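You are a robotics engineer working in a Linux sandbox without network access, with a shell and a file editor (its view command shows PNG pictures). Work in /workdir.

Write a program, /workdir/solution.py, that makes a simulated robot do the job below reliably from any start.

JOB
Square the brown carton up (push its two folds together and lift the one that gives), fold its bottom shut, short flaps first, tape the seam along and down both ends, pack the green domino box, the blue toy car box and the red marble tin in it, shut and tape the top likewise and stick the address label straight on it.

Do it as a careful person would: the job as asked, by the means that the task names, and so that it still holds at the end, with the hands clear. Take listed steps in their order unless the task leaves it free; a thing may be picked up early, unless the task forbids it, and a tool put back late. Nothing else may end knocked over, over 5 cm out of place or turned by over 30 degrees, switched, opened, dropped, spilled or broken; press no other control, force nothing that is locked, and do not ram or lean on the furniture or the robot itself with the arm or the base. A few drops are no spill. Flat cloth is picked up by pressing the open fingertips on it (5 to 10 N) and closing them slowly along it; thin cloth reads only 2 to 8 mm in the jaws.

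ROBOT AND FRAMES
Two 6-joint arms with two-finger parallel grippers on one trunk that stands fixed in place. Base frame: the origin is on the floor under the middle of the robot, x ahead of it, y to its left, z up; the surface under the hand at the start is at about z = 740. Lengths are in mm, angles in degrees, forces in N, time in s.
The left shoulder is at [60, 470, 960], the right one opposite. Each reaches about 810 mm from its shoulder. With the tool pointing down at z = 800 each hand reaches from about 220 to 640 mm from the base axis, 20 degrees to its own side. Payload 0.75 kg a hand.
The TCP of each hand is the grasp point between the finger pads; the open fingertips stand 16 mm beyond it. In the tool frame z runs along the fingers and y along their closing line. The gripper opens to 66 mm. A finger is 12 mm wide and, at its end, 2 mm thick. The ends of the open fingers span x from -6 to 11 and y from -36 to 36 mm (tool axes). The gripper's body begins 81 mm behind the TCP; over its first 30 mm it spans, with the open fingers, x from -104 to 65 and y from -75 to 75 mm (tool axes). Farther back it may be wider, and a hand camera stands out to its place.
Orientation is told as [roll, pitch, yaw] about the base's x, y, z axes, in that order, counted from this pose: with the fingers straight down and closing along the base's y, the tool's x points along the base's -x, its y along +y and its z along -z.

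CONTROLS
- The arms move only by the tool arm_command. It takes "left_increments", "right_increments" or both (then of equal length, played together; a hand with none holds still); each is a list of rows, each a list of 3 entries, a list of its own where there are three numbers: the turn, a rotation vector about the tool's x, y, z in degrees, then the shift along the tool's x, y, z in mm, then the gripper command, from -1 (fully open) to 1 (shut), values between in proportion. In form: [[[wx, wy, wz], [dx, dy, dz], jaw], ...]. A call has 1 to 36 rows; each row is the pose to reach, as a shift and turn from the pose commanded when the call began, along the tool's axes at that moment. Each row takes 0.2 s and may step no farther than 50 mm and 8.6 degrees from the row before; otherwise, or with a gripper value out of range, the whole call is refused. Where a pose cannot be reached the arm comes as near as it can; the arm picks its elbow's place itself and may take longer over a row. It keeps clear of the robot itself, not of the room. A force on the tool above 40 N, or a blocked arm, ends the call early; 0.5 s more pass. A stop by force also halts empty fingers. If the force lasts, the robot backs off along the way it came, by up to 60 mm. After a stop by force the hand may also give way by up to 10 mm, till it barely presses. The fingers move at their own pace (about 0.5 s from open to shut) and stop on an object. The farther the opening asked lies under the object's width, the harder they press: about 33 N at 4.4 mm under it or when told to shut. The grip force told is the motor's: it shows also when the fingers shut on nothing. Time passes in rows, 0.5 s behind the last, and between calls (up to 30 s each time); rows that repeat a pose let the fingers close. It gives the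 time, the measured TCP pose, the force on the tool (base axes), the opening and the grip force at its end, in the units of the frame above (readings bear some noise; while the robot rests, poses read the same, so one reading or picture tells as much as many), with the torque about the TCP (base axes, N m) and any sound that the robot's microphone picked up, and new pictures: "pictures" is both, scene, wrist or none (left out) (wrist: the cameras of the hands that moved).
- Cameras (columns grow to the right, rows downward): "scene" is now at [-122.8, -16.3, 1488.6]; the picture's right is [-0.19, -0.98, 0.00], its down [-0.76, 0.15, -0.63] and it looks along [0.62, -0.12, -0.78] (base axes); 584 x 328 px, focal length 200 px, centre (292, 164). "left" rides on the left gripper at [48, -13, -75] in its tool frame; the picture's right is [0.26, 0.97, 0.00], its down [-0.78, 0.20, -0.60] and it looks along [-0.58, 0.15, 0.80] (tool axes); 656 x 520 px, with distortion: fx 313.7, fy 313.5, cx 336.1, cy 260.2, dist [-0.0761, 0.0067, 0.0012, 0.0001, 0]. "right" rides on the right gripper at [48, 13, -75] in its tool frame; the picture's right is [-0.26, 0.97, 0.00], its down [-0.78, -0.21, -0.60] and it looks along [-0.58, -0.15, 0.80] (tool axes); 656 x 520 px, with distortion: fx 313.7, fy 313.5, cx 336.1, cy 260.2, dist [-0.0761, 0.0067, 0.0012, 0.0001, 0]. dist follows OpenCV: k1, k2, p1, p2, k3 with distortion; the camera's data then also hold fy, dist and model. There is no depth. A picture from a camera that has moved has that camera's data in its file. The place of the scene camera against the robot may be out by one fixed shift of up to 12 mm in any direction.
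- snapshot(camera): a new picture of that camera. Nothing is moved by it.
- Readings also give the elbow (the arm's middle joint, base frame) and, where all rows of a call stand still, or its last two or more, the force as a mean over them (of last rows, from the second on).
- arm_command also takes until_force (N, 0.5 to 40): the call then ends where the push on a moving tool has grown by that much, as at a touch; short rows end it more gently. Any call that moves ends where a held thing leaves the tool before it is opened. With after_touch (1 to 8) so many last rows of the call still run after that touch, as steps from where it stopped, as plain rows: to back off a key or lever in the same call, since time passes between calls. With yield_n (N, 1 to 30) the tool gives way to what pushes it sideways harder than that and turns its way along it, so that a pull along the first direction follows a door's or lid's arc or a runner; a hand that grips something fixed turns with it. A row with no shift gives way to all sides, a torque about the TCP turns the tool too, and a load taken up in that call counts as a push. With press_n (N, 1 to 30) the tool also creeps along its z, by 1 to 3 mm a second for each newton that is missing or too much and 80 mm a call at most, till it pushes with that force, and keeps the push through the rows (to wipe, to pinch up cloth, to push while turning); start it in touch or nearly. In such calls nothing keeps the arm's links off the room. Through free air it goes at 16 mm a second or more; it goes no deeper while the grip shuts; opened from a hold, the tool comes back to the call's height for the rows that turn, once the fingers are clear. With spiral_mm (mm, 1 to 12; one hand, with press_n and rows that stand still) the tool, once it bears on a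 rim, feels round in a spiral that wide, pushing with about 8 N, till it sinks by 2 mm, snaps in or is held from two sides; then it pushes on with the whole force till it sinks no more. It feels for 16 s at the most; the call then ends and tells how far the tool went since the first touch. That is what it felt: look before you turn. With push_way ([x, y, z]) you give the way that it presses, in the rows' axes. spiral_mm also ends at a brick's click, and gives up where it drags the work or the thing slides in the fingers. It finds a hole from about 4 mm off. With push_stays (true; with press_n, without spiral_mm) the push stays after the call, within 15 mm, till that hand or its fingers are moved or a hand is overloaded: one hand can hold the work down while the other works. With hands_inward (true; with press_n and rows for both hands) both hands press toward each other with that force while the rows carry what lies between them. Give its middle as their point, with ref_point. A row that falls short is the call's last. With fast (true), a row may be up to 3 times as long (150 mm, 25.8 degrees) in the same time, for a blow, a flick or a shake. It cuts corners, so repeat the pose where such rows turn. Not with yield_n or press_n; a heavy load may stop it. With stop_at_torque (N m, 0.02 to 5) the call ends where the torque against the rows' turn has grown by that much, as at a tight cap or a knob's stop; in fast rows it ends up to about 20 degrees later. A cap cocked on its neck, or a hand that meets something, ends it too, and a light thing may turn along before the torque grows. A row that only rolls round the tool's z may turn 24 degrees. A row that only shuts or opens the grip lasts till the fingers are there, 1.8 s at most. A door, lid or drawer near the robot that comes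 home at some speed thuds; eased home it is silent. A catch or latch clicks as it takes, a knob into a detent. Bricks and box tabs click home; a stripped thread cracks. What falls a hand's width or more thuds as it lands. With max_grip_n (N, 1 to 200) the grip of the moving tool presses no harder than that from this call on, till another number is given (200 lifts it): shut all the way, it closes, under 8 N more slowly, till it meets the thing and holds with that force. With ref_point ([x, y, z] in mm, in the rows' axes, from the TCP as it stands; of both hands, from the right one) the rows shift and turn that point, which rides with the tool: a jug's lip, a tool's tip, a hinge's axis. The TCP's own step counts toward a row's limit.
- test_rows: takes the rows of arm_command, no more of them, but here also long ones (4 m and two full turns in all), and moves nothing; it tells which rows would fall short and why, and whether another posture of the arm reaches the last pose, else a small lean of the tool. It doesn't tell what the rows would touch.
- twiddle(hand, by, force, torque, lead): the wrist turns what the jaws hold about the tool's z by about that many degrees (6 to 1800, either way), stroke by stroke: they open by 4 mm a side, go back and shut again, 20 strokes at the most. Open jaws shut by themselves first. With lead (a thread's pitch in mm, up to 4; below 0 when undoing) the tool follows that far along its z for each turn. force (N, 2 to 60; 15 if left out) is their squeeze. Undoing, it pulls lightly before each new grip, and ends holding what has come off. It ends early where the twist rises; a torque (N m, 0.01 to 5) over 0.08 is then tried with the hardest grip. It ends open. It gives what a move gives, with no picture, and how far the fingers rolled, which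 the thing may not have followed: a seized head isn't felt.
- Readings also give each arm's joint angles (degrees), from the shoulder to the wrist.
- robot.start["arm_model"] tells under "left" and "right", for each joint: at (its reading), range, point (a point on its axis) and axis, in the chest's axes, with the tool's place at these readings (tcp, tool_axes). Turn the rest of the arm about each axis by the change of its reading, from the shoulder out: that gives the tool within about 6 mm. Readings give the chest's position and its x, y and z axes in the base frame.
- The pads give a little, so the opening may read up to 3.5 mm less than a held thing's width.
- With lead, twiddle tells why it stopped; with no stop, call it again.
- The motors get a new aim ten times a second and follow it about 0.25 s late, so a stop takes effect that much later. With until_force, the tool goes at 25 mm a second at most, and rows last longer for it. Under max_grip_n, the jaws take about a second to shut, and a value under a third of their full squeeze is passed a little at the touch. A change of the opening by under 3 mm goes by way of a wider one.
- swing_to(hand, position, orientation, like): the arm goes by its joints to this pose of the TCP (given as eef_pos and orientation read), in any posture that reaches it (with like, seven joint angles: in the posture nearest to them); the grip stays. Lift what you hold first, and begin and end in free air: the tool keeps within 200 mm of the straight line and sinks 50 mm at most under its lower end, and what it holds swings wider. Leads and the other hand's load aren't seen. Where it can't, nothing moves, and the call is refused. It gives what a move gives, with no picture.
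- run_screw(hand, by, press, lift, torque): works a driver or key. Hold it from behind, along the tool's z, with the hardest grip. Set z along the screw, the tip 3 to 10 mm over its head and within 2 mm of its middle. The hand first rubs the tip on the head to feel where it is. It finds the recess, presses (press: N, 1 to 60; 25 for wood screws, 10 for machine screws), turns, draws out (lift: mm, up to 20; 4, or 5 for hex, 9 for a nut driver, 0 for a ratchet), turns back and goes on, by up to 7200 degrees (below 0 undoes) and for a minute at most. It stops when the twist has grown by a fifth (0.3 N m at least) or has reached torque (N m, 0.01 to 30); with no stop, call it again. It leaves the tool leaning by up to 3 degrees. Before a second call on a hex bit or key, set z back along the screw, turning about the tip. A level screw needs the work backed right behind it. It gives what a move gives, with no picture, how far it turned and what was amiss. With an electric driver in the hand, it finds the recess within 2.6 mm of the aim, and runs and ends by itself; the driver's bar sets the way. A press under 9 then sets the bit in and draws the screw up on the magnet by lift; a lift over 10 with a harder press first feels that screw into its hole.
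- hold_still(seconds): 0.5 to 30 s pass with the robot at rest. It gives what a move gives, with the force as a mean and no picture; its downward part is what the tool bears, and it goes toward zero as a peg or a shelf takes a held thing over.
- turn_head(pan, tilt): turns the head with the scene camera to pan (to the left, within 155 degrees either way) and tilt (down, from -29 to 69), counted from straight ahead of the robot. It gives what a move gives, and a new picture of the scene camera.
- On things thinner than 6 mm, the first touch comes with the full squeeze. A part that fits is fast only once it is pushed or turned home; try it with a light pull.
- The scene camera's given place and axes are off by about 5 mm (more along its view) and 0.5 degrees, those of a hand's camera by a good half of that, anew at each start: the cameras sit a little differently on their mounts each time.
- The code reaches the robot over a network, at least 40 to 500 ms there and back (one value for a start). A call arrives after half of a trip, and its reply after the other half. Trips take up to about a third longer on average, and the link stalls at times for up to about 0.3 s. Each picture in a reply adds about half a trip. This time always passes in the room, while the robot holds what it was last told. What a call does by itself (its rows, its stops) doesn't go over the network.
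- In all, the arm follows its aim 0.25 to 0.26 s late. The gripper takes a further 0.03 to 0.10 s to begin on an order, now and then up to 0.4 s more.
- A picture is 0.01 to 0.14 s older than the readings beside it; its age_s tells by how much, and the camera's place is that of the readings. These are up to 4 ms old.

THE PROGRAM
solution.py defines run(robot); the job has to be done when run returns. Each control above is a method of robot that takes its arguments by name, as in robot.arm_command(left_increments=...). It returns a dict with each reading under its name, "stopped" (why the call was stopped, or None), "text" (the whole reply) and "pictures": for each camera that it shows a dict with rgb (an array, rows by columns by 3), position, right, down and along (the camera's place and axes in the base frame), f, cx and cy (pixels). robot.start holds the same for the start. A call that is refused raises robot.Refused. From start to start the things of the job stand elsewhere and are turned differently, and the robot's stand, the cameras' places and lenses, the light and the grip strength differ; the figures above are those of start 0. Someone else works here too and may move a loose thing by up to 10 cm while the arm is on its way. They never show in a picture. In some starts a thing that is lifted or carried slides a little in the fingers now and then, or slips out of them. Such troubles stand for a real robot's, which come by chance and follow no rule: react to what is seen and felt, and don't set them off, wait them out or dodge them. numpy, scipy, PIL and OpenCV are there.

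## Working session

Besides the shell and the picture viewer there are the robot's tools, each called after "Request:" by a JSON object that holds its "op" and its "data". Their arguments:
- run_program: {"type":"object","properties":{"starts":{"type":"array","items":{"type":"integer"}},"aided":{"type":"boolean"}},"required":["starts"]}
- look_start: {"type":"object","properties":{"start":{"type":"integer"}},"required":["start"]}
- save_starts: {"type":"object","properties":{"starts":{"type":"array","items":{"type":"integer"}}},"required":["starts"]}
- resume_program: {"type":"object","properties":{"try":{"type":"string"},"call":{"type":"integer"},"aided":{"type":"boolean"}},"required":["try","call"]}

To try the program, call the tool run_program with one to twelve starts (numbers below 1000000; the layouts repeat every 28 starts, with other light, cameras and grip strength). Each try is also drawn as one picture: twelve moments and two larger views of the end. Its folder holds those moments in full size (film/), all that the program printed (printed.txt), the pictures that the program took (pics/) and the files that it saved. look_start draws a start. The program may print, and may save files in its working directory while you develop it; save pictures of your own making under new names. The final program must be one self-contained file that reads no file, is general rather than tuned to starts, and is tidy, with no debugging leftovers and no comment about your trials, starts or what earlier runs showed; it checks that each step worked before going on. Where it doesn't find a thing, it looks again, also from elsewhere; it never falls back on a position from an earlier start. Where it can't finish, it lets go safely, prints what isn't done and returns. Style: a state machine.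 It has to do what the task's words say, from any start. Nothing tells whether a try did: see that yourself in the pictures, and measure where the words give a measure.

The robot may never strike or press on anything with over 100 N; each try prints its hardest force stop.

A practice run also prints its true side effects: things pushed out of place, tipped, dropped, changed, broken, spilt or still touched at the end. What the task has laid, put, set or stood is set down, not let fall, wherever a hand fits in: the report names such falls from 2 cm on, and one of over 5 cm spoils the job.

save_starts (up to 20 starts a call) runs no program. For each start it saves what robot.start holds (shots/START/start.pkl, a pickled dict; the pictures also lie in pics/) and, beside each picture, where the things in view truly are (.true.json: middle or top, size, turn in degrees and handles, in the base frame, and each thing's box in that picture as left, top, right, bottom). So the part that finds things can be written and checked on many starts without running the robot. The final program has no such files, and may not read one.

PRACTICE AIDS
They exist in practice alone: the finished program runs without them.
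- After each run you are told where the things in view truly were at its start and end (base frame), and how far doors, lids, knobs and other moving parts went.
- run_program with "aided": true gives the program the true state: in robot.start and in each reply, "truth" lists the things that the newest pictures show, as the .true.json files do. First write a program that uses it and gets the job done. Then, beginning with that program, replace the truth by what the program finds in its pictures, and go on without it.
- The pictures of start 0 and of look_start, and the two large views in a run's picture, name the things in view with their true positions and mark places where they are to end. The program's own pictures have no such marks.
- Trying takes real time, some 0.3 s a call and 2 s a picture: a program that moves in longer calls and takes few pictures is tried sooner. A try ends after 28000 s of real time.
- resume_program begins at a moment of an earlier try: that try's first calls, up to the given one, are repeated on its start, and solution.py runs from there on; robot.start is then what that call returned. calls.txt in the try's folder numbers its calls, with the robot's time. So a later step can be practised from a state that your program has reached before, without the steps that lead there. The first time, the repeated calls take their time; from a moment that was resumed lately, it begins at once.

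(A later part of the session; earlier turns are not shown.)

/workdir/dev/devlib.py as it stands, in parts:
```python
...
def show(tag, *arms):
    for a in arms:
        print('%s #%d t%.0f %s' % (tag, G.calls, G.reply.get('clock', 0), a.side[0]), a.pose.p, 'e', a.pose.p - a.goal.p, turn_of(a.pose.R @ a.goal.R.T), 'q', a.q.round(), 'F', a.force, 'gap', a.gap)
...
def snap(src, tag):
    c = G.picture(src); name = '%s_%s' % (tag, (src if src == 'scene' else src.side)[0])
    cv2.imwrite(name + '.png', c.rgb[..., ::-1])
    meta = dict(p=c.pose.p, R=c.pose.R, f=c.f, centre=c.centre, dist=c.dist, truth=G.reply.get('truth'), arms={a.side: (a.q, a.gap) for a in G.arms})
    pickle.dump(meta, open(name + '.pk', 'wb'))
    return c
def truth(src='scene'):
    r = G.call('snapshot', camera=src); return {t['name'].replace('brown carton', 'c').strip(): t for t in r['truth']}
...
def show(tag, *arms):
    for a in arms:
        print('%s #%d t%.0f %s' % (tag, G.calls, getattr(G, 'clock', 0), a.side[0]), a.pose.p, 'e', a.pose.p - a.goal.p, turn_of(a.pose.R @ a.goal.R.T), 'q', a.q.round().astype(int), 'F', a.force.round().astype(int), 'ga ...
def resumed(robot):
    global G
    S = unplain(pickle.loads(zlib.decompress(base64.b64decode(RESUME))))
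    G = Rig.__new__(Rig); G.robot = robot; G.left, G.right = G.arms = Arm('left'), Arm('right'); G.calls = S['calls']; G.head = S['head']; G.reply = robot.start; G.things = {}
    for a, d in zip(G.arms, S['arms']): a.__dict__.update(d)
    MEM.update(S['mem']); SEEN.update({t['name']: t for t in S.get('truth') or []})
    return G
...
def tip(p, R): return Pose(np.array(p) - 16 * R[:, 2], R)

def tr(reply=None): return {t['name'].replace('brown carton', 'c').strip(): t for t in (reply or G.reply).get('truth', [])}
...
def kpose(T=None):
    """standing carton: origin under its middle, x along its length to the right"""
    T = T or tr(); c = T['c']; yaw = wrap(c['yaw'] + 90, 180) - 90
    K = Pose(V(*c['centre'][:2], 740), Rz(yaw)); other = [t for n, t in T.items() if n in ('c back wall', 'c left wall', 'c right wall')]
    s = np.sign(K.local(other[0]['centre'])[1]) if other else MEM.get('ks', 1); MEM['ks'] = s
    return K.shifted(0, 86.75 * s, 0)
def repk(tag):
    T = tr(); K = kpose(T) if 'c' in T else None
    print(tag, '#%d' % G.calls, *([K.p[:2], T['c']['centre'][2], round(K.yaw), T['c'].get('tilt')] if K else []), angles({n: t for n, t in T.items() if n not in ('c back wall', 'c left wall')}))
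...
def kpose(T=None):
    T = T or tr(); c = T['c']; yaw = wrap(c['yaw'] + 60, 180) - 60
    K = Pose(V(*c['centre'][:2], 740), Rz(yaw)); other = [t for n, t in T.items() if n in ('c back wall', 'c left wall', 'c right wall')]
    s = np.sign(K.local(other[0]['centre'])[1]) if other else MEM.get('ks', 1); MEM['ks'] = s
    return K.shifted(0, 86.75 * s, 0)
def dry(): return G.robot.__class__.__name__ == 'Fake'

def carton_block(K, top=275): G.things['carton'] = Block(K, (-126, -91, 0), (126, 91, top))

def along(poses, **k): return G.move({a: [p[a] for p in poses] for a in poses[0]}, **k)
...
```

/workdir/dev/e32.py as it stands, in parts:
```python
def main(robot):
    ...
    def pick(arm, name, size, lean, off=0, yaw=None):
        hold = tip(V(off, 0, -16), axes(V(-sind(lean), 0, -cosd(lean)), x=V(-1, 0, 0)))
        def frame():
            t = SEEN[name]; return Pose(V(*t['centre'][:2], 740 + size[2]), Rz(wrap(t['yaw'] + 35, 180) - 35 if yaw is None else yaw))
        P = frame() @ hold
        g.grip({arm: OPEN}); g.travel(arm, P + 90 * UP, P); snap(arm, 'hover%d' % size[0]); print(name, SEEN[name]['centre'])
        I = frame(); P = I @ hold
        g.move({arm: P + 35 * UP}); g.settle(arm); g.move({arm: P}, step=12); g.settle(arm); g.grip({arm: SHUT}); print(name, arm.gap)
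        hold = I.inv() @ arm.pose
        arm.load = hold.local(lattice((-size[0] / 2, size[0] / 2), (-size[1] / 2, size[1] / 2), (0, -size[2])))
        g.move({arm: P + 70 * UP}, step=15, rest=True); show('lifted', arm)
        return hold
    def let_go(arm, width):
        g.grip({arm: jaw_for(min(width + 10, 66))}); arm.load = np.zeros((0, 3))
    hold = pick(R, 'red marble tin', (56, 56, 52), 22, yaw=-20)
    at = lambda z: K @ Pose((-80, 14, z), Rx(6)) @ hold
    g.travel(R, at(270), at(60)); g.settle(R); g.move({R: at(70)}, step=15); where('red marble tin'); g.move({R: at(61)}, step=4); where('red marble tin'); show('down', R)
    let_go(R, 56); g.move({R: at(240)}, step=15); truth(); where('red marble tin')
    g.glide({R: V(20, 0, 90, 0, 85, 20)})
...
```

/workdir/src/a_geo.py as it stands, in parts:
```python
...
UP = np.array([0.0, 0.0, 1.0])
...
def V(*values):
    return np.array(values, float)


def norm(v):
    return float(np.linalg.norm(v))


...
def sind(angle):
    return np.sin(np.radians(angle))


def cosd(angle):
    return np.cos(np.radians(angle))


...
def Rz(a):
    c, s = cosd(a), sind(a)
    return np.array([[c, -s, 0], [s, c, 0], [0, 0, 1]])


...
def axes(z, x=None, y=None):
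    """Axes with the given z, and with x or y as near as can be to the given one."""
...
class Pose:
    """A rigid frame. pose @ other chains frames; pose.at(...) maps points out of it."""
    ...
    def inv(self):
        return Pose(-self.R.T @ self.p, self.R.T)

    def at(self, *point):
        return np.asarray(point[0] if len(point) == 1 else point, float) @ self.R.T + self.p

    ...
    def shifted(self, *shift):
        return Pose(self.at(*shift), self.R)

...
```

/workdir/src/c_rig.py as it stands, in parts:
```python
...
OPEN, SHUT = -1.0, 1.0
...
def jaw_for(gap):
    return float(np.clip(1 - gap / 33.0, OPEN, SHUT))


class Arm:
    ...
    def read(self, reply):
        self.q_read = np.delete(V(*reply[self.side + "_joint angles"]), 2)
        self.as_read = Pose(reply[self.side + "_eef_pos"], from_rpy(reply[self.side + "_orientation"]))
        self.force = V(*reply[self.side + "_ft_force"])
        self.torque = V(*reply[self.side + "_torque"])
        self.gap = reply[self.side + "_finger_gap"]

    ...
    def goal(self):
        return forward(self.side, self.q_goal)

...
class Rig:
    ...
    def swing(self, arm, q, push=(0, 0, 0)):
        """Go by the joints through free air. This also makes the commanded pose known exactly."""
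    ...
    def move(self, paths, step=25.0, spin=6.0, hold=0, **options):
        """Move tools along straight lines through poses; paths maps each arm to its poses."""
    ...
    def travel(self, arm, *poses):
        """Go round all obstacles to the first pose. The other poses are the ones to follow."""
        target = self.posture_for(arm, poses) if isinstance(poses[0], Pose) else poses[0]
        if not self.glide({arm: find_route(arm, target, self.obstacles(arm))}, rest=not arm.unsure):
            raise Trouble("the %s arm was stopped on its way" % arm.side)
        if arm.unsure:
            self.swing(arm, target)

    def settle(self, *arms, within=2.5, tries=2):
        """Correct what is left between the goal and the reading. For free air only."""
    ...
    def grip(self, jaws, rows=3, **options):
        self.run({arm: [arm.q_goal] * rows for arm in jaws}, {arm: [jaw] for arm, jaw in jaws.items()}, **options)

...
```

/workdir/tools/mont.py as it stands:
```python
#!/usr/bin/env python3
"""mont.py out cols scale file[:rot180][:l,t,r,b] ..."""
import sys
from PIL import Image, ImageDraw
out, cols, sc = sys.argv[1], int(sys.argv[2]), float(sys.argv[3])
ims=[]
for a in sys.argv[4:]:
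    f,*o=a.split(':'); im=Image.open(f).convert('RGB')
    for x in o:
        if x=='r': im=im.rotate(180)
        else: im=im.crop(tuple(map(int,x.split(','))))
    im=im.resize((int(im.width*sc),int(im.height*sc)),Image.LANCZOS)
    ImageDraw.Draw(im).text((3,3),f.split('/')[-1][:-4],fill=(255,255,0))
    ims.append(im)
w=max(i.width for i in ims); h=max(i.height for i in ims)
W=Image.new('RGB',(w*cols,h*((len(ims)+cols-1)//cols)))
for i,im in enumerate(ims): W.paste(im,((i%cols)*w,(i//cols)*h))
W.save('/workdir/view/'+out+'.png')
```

View /workdir/view/a.png

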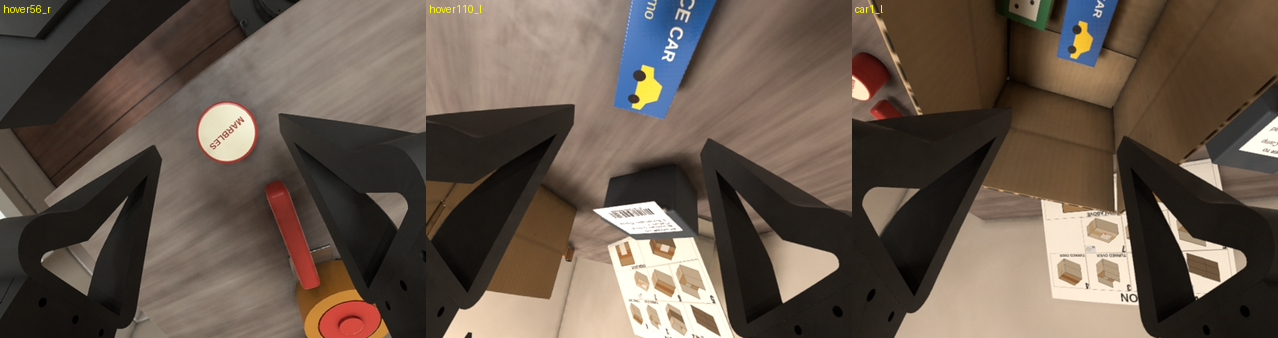

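```bash
cd /workdir && python3 - <<'E'
s=open('dev/e32.py').read()
a=s.index("        P = frame() @ hold\n"); b=s.index("        hold = I.inv() @ arm.pose")
s=s[:a]+'''        P = frame() @ hold
        g.grip({arm: OPEN}); g.travel(arm, P + 90 * UP, P)
        for k in range(4):
            truth(arm.side); print(name, SEEN[name]['centre'])
            I = frame(); P = I @ hold
            g.move({arm: P + 35 * UP}); g.settle(arm); truth(arm.side); print('  low', SEEN[name]['centre'])
            if norm(frame().p - I.p) < 4:
                ok = g.move({arm: P}, step=8, until_force=14); print('  down', ok, tr().get(name, {}).get('centre'))
                if ok:
                    g.settle(arm); g.grip({arm: SHUT}); print(name, arm.gap)
                    if arm.gap > 15: break
            g.move({arm: P + 60 * UP}, jaws={arm: [OPEN]})
            if arm.unsure: g.swing(arm, arm.q_goal)
'''+s[b:]
open('dev/e32.py','w').write(s)
E
tools/mk e32.py 051 232 && tools/dry
```

```text
051_start7
built 20:20:00

dry {'right': {'slack': 25, 'q5': 54}, 'left': {'slack': 12, 'q5': 36}} calls 264
```

Request:
{"op": "resume_program", "data": {"try": "051_start7", "call": 232, "aided": true}}

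```text
start 7: the program ran to its end; ended at 575 s after 37 calls; force stops 0; side effects: red marble tin was let fall 5 cm into its place; picture: runs/053_start7/film.png
truly, at the start (base frame, mm): brown carton middle [426.0, -65.0, 742.0], turned -90.0 degrees; green domino box middle [370.0, 183.0, 758.0], turned 28.0 degrees; brown carton inside top [381.0, -65.0, 828.0], turned -90.0 degrees; blue toy car box middle [471.0, 357.0, 760.0], turned -71.0 degrees; red marble tin middle [294.0, -446.0, 766.0], turned -81.0 degrees; address label middle [579.0, 170.0, 815.0], turned -119.0 degrees; brown carton front bottom flap middle [332.0, -65.0, 742.0], turned to 0.0 degrees (shut 90.0, open 0.0); brown carton left bottom flap middle [336.0, -29.0, 749.0], turned to 0.0 degrees (shut 90.0, open 0.0); brown carton back bottom flap middle [332.0, -234.0, 752.0], turned to 0.0 degrees (shut 90.0, open 0.0); brown carton left wall middle [426.0, -30.0, 749.0], turned to 2.0 degrees (shut 90.0, open 0.0); brown carton back wall middle [425.0, -235.0, 752.0], turned to 178.0 degrees (shut 90.0, open 0.0); brown carton front top flap middle [520.0, -65.0, 742.0], turned to 0.0 degrees (shut 90.0, open 0.0); brown carton left top flap middle [516.0, -30.0, 749.0], turned to 0.0 degrees (shut 90.0, open 0.0); brown carton back top flap middle [519.0, -235.0, 752.0], turned to 0.0 degrees (shut 90.0, open 0.0); label feeder middle [607.0, 154.0, 777.0], turned -119.0 degrees; red tape gun middle [521.0, -446.0, 769.0], turned -10.0 degrees
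truly, at the end (base frame, mm): brown carton middle [331.0, -127.0, 792.0], turned 144.0 degrees; green domino box middle [315.0, -70.0, 765.0], turned -41.0 degrees; brown carton inside top [382.0, -56.0, 748.0], turned 144.0 degrees; blue toy car box middle [379.0, -46.0, 767.0], turned -36.0 degrees; address label middle [579.0, 170.0, 815.0], turned -119.0 degrees; brown carton left top flap middle [482.0, -129.0, 882.0], turned to 0.3 degrees (shut 90.0, open 0.0); brown carton front top flap middle [331.0, -127.0, 886.0], turned to -0.3 degrees (shut 90.0, open 0.0); red tape gun middle [522.0, -447.0, 769.0], turned -10.0 degrees; brown carton left wall middle [483.0, -129.0, 792.0], turned to 91.5 degrees (shut 90.0, open 0.0); brown carton back top flap middle [436.0, 11.0, 886.0], turned to 0.1 degrees (shut 90.0, open 0.0); label feeder middle [607.0, 154.0, 777.0], turned -119.0 degrees; brown carton right top flap middle [285.0, 13.0, 882.0], turned to -0.0 degrees (shut 90.0, open 0.0); brown carton left bottom flap middle [448.0, -103.0, 745.0], turned to 89.8 degrees (shut 90.0, open 0.0); brown carton front bottom flap middle [356.0, -92.0, 742.0], turned to 90.1 degrees (shut 90.0, open 0.0); brown carton back wall middle [436.0, 11.0, 792.0], turned to 88.5 degrees (shut 90.0, open 0.0); brown carton right wall middle [285.0, 14.0, 792.0], turned to 91.5 degrees (shut 90.0, open 0.0)
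truly, parts that move: brown carton front bottom flap turns from 90 (shut) to 0 (open) degrees: 0 at the start, 0 to 90.1 on the way, 90.1 at the end; brown carton left bottom flap turns from 90 (shut) to 0 (open) degrees: 0 at the start, 0 to 89.9 on the way, 89.8 at the end; brown carton back bottom flap turns from 90 (shut) to 0 (open) degrees: 0 at the start, 0 to 90.1 on the way, 90.1 at the end; brown carton left wall turns from 90 (shut) to 0 (open) degrees: 2 at the start, 2 to 91.5 on the way, 91.5 at the end; brown carton back wall turns from 90 (shut) to 0 (open) degrees: 178 at the start, 88.5 to 178 on the way, 88.5 at the end; brown carton front top flap turns from 90 (shut) to 0 (open) degrees: 0 at the start, -0.3 to 0 on the way, -0.3 at the end; brown carton left top flap turns from 90 (shut) to 0 (open) degrees: 0 at the start, 0 to 0.3 on the way, 0.3 at the end; brown carton back top flap turns from 90 (shut) to 0 (open) degrees: 0 at the start, -7.4 to 1.4 on the way, 0.1 at the end
```

```bash
cd /workdir && tools/last 200; python3 tools/mont.py a 2 1 L/car1_l.png L/car1_s.png
```

```text
20:21:16
/workdir/runs/053_start7
red marble tin [294.0, -446.0, 766.0]
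  low [325.0, -404.0, 766.0]
red marble tin [325.0, -404.0, 766.0]
  low [325.0, -404.0, 766.0]
  down True [325.0, -404.0, 766.0]
red marble tin 54.2
lifted #244 t517 r [ 331.1 -406.1  861.8] e [ 0.5 -0.   0.9] [-0.2 -0.3  0.1] q [  7  11 120  10  69  21] F [-2  0 -3] gap 54.2
    red marble tin #247 [-77.3  40.   87. ] -50 12  #247 [382.  -56.8] 792.0 -36 90 bb=90 bt=-6 lb=90 rw=92
    red marble tin #248 [-77.4  43.6  86. ] -50 14  #248 [382.  -56.8] 792.0 -36 90 bb=90 bt=-7 lb=90 rw=92
down #248 t528 r [343.4  15.8 851.4] e [13.6 17.2 52. ] [ 6.1 -4.5  1.3] q [52 41 72 27 58 71] F [ 2  1 29] gap 54.2
    red marble tin #251 [-77.6  55.8  33. ] -49 0  #251 [382.  -56.8] 792.0 -36 90 bb=90 lb=90 rw=92
blue toy car box [471.0, 357.0, 760.0]
  low [471.0, 357.0, 760.0]
  down True [471.0, 357.0, 760.0]
blue toy car box 43.1
lifted #260 t551 l [473.5 353.2 848.8] e [ 1.   0.5 -0.3] [ 0.1 -0.2  0.1] q [  8  20 108  25  45 -80] F [ 3  0 -2] gap 43.1
    blue toy car box #262 [18.   4.2 40. ] 0 1  #262 [382.  -56.8] 792.0 -36 90 bb=90 lb=90 rw=92
    blue toy car box #263 [-9.6  6.4 33. ] 0 0  #263 [382.  -56.8] 792.0 -36 90 bb=90 lb=90 rw=92
    blue toy car box #264 [-8.8  7.  31. ] 0 1  #264 [382.  -56.8] 792.0 -36 90 bb=90 lb=90 rw=92
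down #264 t564 l [382.3 -49.5 788.9] e [1.8 0.1 3.2] [-0.1 -0.4  0. ] q [ 61  52  62 -12  48  32] F [1 3 5] gap 43.1
    green domino box #267 [-46.4 -50.   25. ] -5 0  #267 [382.  -56.8] 792.0 -36 90 bb=90 fb=90 rb=90 rw=92
    red marble tin #267 [-77.6  55.8  33. ] -49 0  #267 [382.  -56.8] 792.0 -36 90 bb=90 fb=90 rb=90 rw=92
    blue toy car box #267 [-8.8  7.  27. ] 0 0  #267 [382.  -56.8] 792.0 -36 90 bb=90 fb=90 rb=90 rw=92
```

```bash
cd /workdir && cat > dev/e33.py <<'E'
def main(robot):
    g = resumed(robot); L, R = g.arms
    truth(); K = kpose(); u, w = K.R[:, 0], K.R[:, 1]; repk('start'); H = 99; carton_block(K, 192)
    lean = 15
    def far(uu, z): return tip(K.at(uu, 20, z), axes(K.R @ V(0, sind(lean), -cosd(lean)), x=-w))
    def farc(phi, r=50, off=0):
        thick = np.interp(phi, (0, 24, 90), (18, 4, 2)) + off
        return far(122 - r * sind(phi) + 33 + thick * cosd(phi), H + r * cosd(phi) + 2 * sind(phi))
    def near(phi, off=0, ww=30):
        r = np.interp(phi, (30, 90), (52, 44)); ln = 52
        p = V(-122, ww, H) + r * V(sind(phi), 0, cosd(phi)) + (1.75 + off + 9 * abs(cosd(phi + ln))) * V(-cosd(phi), 0, sind(phi))
        return tip(K.at(p), axes(K.R @ V(sind(ln), 0, -cosd(ln)), x=-u))
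    g.grip({L: SHUT, R: OPEN})
    g.travel(L, near(0, 22), near(97)); g.travel(R, farc(0, off=20), farc(126)); g.settle(L, R)
    along([{L: near(p), R: farc(p)} for p in np.arange(0, 91, 9)], step=10); repk('90')
    along([{L: near(97), R: farc(p)} for p in np.arange(99, 127, 9)], step=10); repk('126'); show('down', L, R)
    gap = 15; d = 30
    g.move({R: far(124.5 - gap / 2, H - d)}, jaws={R: [jaw_for(gap)]}, step=4, hold=2); repk('pinch'); print('   ', R.gap); snap('scene', 'pinch')
    g.move({R: far(112, H - d)}, jaws={R: [jaw_for(40)]}, hold=1); g.move({R: far(112, H + 30)}, step=10); g.move({R: far(160, H + 75)}, jaws={R: [SHUT]}); truth(); repk('out')
    K = kpose(); carton_block(K, 192); u, w = K.R[:, 0], K.R[:, 1]
    def long(s, phi, r=55, off=0, u=-30):
        ln = 28 if s > 0 else 35
        p = V(u, s * 87, H + 4) + r * V(0, -s * sind(phi), cosd(phi)) + (1.75 + off + (8 if s > 0 else 2) * max(cosd(phi + ln), 0)) * V(0, s * cosd(phi), sind(phi))
        return tip(K.at(p), axes(K.R @ V(0, -s * sind(ln), -cosd(ln)), x=K.R @ (V(0, -1, 0) if s > 0 else V(-1, 0, 0))))
    g.travel(R, long(-1, 0, off=25, u=-10), long(-1, 90))
    g.move({R: [long(-1, p, u=-10) for p in np.arange(0, 46, 9)]}, step=10); repk('45')
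    g.move({R: [long(-1, p, u=-10) for p in np.arange(54, 100, 9)]}, step=10); repk('99'); show('flat', R); snap('scene', 'right')
    g.move({L: L.goal.shifted(0, 0, -75)}, step=12); repk('left out')
    g.travel(L, long(1, 0, off=25, u=-50), long(1, 90, u=-50))
    g.move({L: [long(1, p, u=-50) for p in np.arange(0, 46, 9)]}, step=10); repk('45')
    g.move({L: [long(1, p, u=-50) for p in np.arange(54, 100, 9)]}, step=10); repk('99'); show('flat', L); snap('scene', 'both')
    g.move({L: L.goal + 70 * UP - 30 * u + 20 * w, R: R.goal + 70 * UP - 40 * w}, step=12); repk('rest')
    g.move({L: L.goal + 30 * UP - 60 * u, R: R.goal + 30 * UP - 40 * w}); snap('scene', 'rest')
E
tools/mk e33.py 053 269 && tools/dry
```

```text
053_start7
built 20:22:16
   !! right call 281 [ 34. -10. 137.  16.   6. 103.]
dry {'left': {'slack': 26, 'q5': 22}, 'right': {'slack': 30, 'q5': 6}} calls 293
```

Request:
{"op": "resume_program", "data": {"try": "053_start7", "call": 269, "aided": true}}

```text
start 7: the program ran to its end; ended at 631 s after 24 calls; force stops 0; side effects: red marble tin was let fall 5 cm into its place; picture: runs/054_start7/film.png
truly, at the start (base frame, mm): brown carton middle [426.0, -65.0, 742.0], turned -90.0 degrees; green domino box middle [370.0, 183.0, 758.0], turned 28.0 degrees; brown carton inside top [381.0, -65.0, 828.0], turned -90.0 degrees; blue toy car box middle [471.0, 357.0, 760.0], turned -71.0 degrees; red marble tin middle [294.0, -446.0, 766.0], turned -81.0 degrees; address label middle [579.0, 170.0, 815.0], turned -119.0 degrees; brown carton front bottom flap middle [332.0, -65.0, 742.0], turned to 0.0 degrees (shut 90.0, open 0.0); brown carton left bottom flap middle [336.0, -29.0, 749.0], turned to 0.0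 degrees (shut 90.0, open 0.0); brown carton back bottom flap middle [332.0, -234.0, 752.0], turned to 0.0 degrees (shut 90.0, open 0.0); brown carton left wall middle [426.0, -30.0, 749.0], turned to 2.0 degrees (shut 90.0, open 0.0); brown carton back wall middle [425.0, -235.0, 752.0], turned to 178.0 degrees (shut 90.0, open 0.0); brown carton front top flap middle [520.0, -65.0, 742.0], turned to 0.0 degrees (shut 90.0, open 0.0); brown carton left top flap middle [516.0, -30.0, 749.0], turned to 0.0 degrees (shut 90.0, open 0.0); brown carton back top flap middle [519.0, -235.0, 752.0], turned to 0.0 degrees (shut 90.0, open 0.0); label feeder middle [607.0, 154.0, 777.0], turned -119.0 degrees; red tape gun middle [521.0, -446.0, 769.0], turned -10.0 degrees
truly, at the end (base frame, mm): brown carton middle [393.0, -87.0, 792.0], turned 158.0 degrees; brown carton inside top [426.0, -7.0, 748.0], turned 158.0 degrees; blue toy car box middle [426.0, 2.0, 767.0], turned -22.0 degrees; address label middle [579.0, 170.0, 815.0], turned -119.0 degrees; brown carton right top flap middle [348.0, 25.0, 865.0], turned to 53.1 degrees (shut 90.0, open 0.0); brown carton front top flap middle [394.0, -86.0, 886.0], turned to 1.4 degrees (shut 90.0, open 0.0); brown carton right wall middle [316.0, 39.0, 792.0], turned to 91.6 degrees (shut 90.0, open 0.0); brown carton back top flap middle [464.0, 71.0, 886.0], turned to 1.4 degrees (shut 90.0, open 0.0); brown carton back wall middle [464.0, 72.0, 792.0], turned to 88.4 degrees (shut 90.0, open 0.0); brown carton left top flap middle [502.0, -36.0, 841.0], turned to 87.3 degrees (shut 90.0, open 0.0); brown carton left bottom flap middle [502.0, -36.0, 745.0], turned to 89.7 degrees (shut 90.0, open 0.0); label feeder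 middle [607.0, 154.0, 777.0], turned -119.0 degrees; red tape gun middle [522.0, -447.0, 769.0], turned -10.0 degrees
truly, parts that move: brown carton front bottom flap turns from 90 (shut) to 0 (open) degrees: 0 at the start, 0 to 0 on the way, 0 at the end; brown carton left bottom flap turns from 90 (shut) to 0 (open) degrees: 0 at the start, 0 to 89.9 on the way, 89.7 at the end; brown carton back bottom flap turns from 90 (shut) to 0 (open) degrees: 0 at the start, 0 to 90.1 on the way, 90 at the end; brown carton left wall turns from 90 (shut) to 0 (open) degrees: 2 at the start, 2 to 91.6 on the way, 91.6 at the end; brown carton back wall turns from 90 (shut) to 0 (open) degrees: 178 at the start, 88.4 to 178 on the way, 88.4 at the end; brown carton front top flap turns from 90 (shut) to 0 (open) degrees: 0 at the start, -0.3 to 5.1 on the way, 1.4 at the end; brown carton left top flap turns from 90 (shut) to 0 (open) degrees: 0 at the start, 0 to 157.3 on the way, 87.3 at the end; brown carton back top flap turns from 90 (shut) to 0 (open) degrees: 0 at the start, -7.4 to 2.3 on the way, 1.4 at the end
```

```bash
cd /workdir && tools/last 200; python3 tools/mont.py a 4 1.3 L/pinch_s.png:170,60,420,240 L/right_s.png:170,60,420,240 L/both_s.png:170,60,420,240 L/rest_s.png:170,60,420,240
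```

```text
20:24:10
/workdir/runs/054_start7
start #270 [382.  -56.8] 792.0 -36 90 lb=90 rw=92
90 #274 [382.  -56.8] 792.0 -36 90 bb=90 lb=90 lt=88 rt=79 rw=92
126 #275 [382.  -56.8] 792.0 -36 90 bb=90 lb=90 lt=122 rt=86 rw=92
down #275 t592 l [328.5  16.6 861.1] e [ 1.5 -3.6  8.2] [-1.  -0.7 -0.3] q [  69   26  112 -104   26  127] F [-2  4  8] gap 0.1
down #275 t592 r [ 484.5 -109.   832.3] e [1.5 1.6 5.6] [ 0.6 -0.4 -0.2] q [ 39  39  77   5  49 -18] F [1 1 7] gap 66.1
pinch #276 [380.  -57.8] 792.0 -36 90 bb=90 lb=90 lt=157 rt=87 rw=92
    15.4
out #281 [380.  -57.8] 792.0 -36 90 bb=90 lb=90 lt=88 rt=87 rw=92
45 #283 [407.7 -26.4] 792.0 -25 90 bb=90 ft=5 lb=90 lt=88 rt=88 rw=92
99 #284 [422.2  -3. ] 792.0 -19 90 bb=90 ft=2 lb=90 lt=87 rt=88 rw=92
flat #284 t613 r [349.1 -84.9 855.7] e [1.6 0.7 6.4] [ 0.5 -0.5 -0. ] q [ 53  18 116   3  10  86] F [-2 -6 12] gap 0.1
left out #286 [422.2  -3. ] 792.0 -19 90 bb=90 ft=2 lb=90 lt=87 rt=52 rw=92
45 #288 [426.5  -6.6] 792.0 -22 90 bb=90 bt=-1 ft=1 lb=90 lt=87 rt=56 rw=92
99 #289 [426.5  -6.6] 792.0 -22 90 bb=90 bt=2 ft=1 lb=90 lt=87 rt=91 rw=92
flat #289 t626 l [365.6   3.3 854.8] e [ 2.6 -0.6  4.5] [-0.7 -0.4  0.3] q [47 43 68 31 66 89] F [2 2 8] gap 0.1
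rest #291 [425.5  -6.6] 792.0 -22 90 bb=90 bt=1 ft=1 lb=90 lt=87 rt=53 rw=92
```

View /workdir/view/a.png

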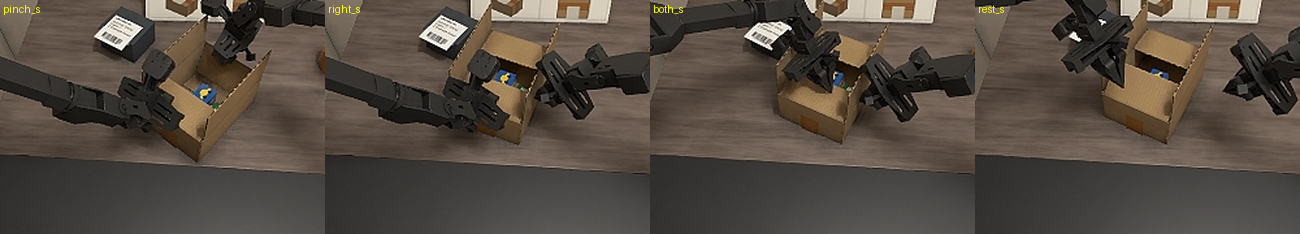

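```bash
cd /workdir && python3 - <<'E'
s=open('dev/e33.py').read()
s=s.replace("truth(); K = kpose(); u, w = K.R[:, 0], K.R[:, 1]; repk('start')","K = Pose((382, -56.8, 740), Rz(-36)); u, w = K.R[:, 0], K.R[:, 1]")
a=s.index("    g.grip({L: SHUT, R: OPEN})"); b=s.index("    gap = 15")
s=s[:a]+"    g.move({L: near(100)}, push={L: -6 * UP}, hold=2); repk('near')\n"+s[b:]
s=s.replace("gap = 15","gap = 12").replace("g.move({L: L.goal.shifted(0, 0, -75)}, step=12)","g.move({L: L.goal.shifted(0, 0, -75)}, step=12, push={L: 0 * UP})")
s=s.replace("g.move({R: [long(-1, p, u=-10) for p in np.arange(0, 46, 9)]}, step=10); repk('45')","g.move({R: [long(-1, p, r=65, u=-20) for p in np.arange(0, 19, 9)]}, step=10); repk('18'); g.move({R: [long(-1, p, r=65, u=-20) for p in np.arange(27, 46, 9)]}, step=10); repk('45')\n    if not dry() and tr()['c front top flap']['now'] < 20: return").replace("long(-1, p, u=-10) for p in np.arange(54","long(-1, p, r=60, u=-20) for p in np.arange(54").replace("long(-1, 0, off=25, u=-10)","long(-1, 0, r=65, off=25, u=-20)")
open('dev/e34.py','w').write(s)
E
tools/mk e34.py 054 275 && tools/dry
```

```text
054_start7
built 20:25:22

dry {'left': {'slack': 26, 'q5': 22}, 'right': {'slack': 30, 'q5': 8}} calls 295
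```

Request:
{"op": "resume_program", "data": {"try": "054_start7", "call": 275, "aided": true}}

```text
start 7: the program ran to its end; ended at 621 s after 14 calls; force stops 0; side effects: carton right top is still touched; carton front top is still touched; red marble tin was let fall 5 cm into its place; picture: runs/055_start7/film.png
truly, at the start (base frame, mm): brown carton middle [426.0, -65.0, 742.0], turned -90.0 degrees; green domino box middle [370.0, 183.0, 758.0], turned 28.0 degrees; brown carton inside top [381.0, -65.0, 828.0], turned -90.0 degrees; blue toy car box middle [471.0, 357.0, 760.0], turned -71.0 degrees; red marble tin middle [294.0, -446.0, 766.0], turned -81.0 degrees; address label middle [579.0, 170.0, 815.0], turned -119.0 degrees; brown carton front bottom flap middle [332.0, -65.0, 742.0], turned to 0.0 degrees (shut 90.0, open 0.0); brown carton left bottom flap middle [336.0, -29.0, 749.0], turned to 0.0 degrees (shut 90.0, open 0.0); brown carton back bottom flap middle [332.0, -234.0, 752.0], turned to 0.0 degrees (shut 90.0, open 0.0); brown carton left wall middle [426.0, -30.0, 749.0], turned to 2.0 degrees (shut 90.0, open 0.0); brown carton back wall middle [425.0, -235.0, 752.0], turned to 178.0 degrees (shut 90.0, open 0.0); brown carton front top flap middle [520.0, -65.0, 742.0], turned to 0.0 degrees (shut 90.0, open 0.0); brown carton left top flap middle [516.0, -30.0, 749.0], turned to 0.0 degrees (shut 90.0, open 0.0); brown carton back top flap middle [519.0, -235.0, 752.0], turned to 0.0 degrees (shut 90.0, open 0.0); label feeder middle [607.0, 154.0, 777.0], turned -119.0 degrees; red tape gun middle [521.0, -446.0, 769.0], turned -10.0 degrees
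truly, at the end (base frame, mm): brown carton middle [372.0, -98.0, 792.0], turned 156.0 degrees; blue toy car box middle [408.0, -10.0, 767.0], turned -24.0 degrees; address label middle [579.0, 170.0, 815.0], turned -119.0 degrees; brown carton right top flap middle [338.0, 12.0, 836.0], turned to 94.6 degrees (shut 90.0, open 0.0); brown carton front top flap middle [374.0, -94.0, 886.0], turned to 5.8 degrees (shut 90.0, open 0.0); brown carton right wall middle [299.0, 31.0, 792.0], turned to 91.5 degrees (shut 90.0, open 0.0); brown carton back top flap middle [448.0, 59.0, 886.0], turned to 0.1 degrees (shut 90.0, open 0.0); brown carton back wall middle [448.0, 59.0, 792.0], turned to 88.5 degrees (shut 90.0, open 0.0); brown carton back bottom flap middle [430.0, 19.0, 742.0], turned to 90.0 degrees (shut 90.0, open 0.0); brown carton left top flap middle [482.0, -51.0, 833.0], turned to 98.0 degrees (shut 90.0, open 0.0); brown carton left bottom flap middle [482.0, -51.0, 745.0], turned to 89.7 degrees (shut 90.0, open 0.0); label feeder middle [607.0, 154.0, 777.0], turned -119.0 degrees; red tape gun middle [522.0, -447.0, 769.0], turned -10.0 degrees
truly, parts that move: brown carton front bottom flap turns from 90 (shut) to 0 (open) degrees: 0 at the start, 0 to 0 on the way, 0 at the end; brown carton left bottom flap turns from 90 (shut) to 0 (open) degrees: 0 at the start, 0 to 89.8 on the way, 89.7 at the end; brown carton back bottom flap turns from 90 (shut) to 0 (open) degrees: 0 at the start, 0 to 90.1 on the way, 90 at the end; brown carton left wall turns from 90 (shut) to 0 (open) degrees: 2 at the start, 2 to 91.5 on the way, 91.5 at the end; brown carton back wall turns from 90 (shut) to 0 (open) degrees: 178 at the start, 88.5 to 178 on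 the way, 88.5 at the end; brown carton front top flap turns from 90 (shut) to 0 (open) degrees: 0 at the start, -0.3 to 7.2 on the way, 5.8 at the end; brown carton left top flap turns from 90 (shut) to 0 (open) degrees: 0 at the start, 0 to 167 on the way, 98 at the end; brown carton back top flap turns from 90 (shut) to 0 (open) degrees: 0 at the start, 0 to 0.1 on the way, 0.1 at the end
```

```bash
cd /workdir && tools/last 200
```

```text
20:37:28
/workdir/runs/055_start7
near #276 [382.  -56.8] 792.0 -36 90 bb=90 lb=90 lt=123 rt=98 rw=92
  #277 stopped in row 4 (right hand): the held thing left the tool; the commanded pose is now the measured one
  #279 stopped in row 1 (right hand): the held thing left the tool; the commanded pose is now the measured one
pinch #281 [379.  -57.8] 792.0 -36 90 bb=90 lb=90 lt=160 rt=97 rw=92
    15.8
out #286 [379.  -57.8] 792.0 -36 90 bb=90 lb=90 lt=98 rt=96 rw=92
18 #288 [388.  -48.4] 792.0 -32 90 bb=90 ft=7 lb=90 lt=98 rt=95 rw=92
45 #289 [407.3 -18.7] 792.0 -24 90 bb=90 ft=6 lb=90 lt=98 rt=95 rw=92
```

```bash
cd /workdir; ls; ls src dev tools; wc -l src/* dev/devlib.py
```

```text
L
__pycache__
dev
pics
runs
shots
solution.py
src
start0
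tools
view
dev:
devlib.py
e1.py
e10.py
e11.py
e12.py
e13.py
e14.py
e15.py
e16.py
e17.py
e18.py
e19.py
e2.py
e20.py
e21.py
e22.py
e23.py
e24.py
e25.py
e26.py
e27.py
e28.py
e29.py
e3.py
e30.py
e31.py
e32.py
e33.py
e34.py
e4.py
e5.py
e6.py
e7.py
e8.py
e9.py
kin.py
lib0.py

src:
a_geo.py
b_route.py
c_rig.py
d_cam.py

tools:
b2.py
ba.py
base.py
dry
errs.py
lag1.py
lag2.py
lag3.py
lag4.py
last
lay.py
mk
mont.py
study.py
t.py
t2.py
t3.py
t4.py
t5.py
  202 src/a_geo.py
   92 src/b_route.py
  250 src/c_rig.py
   40 src/d_cam.py
  125 dev/devlib.py
  709 total
```

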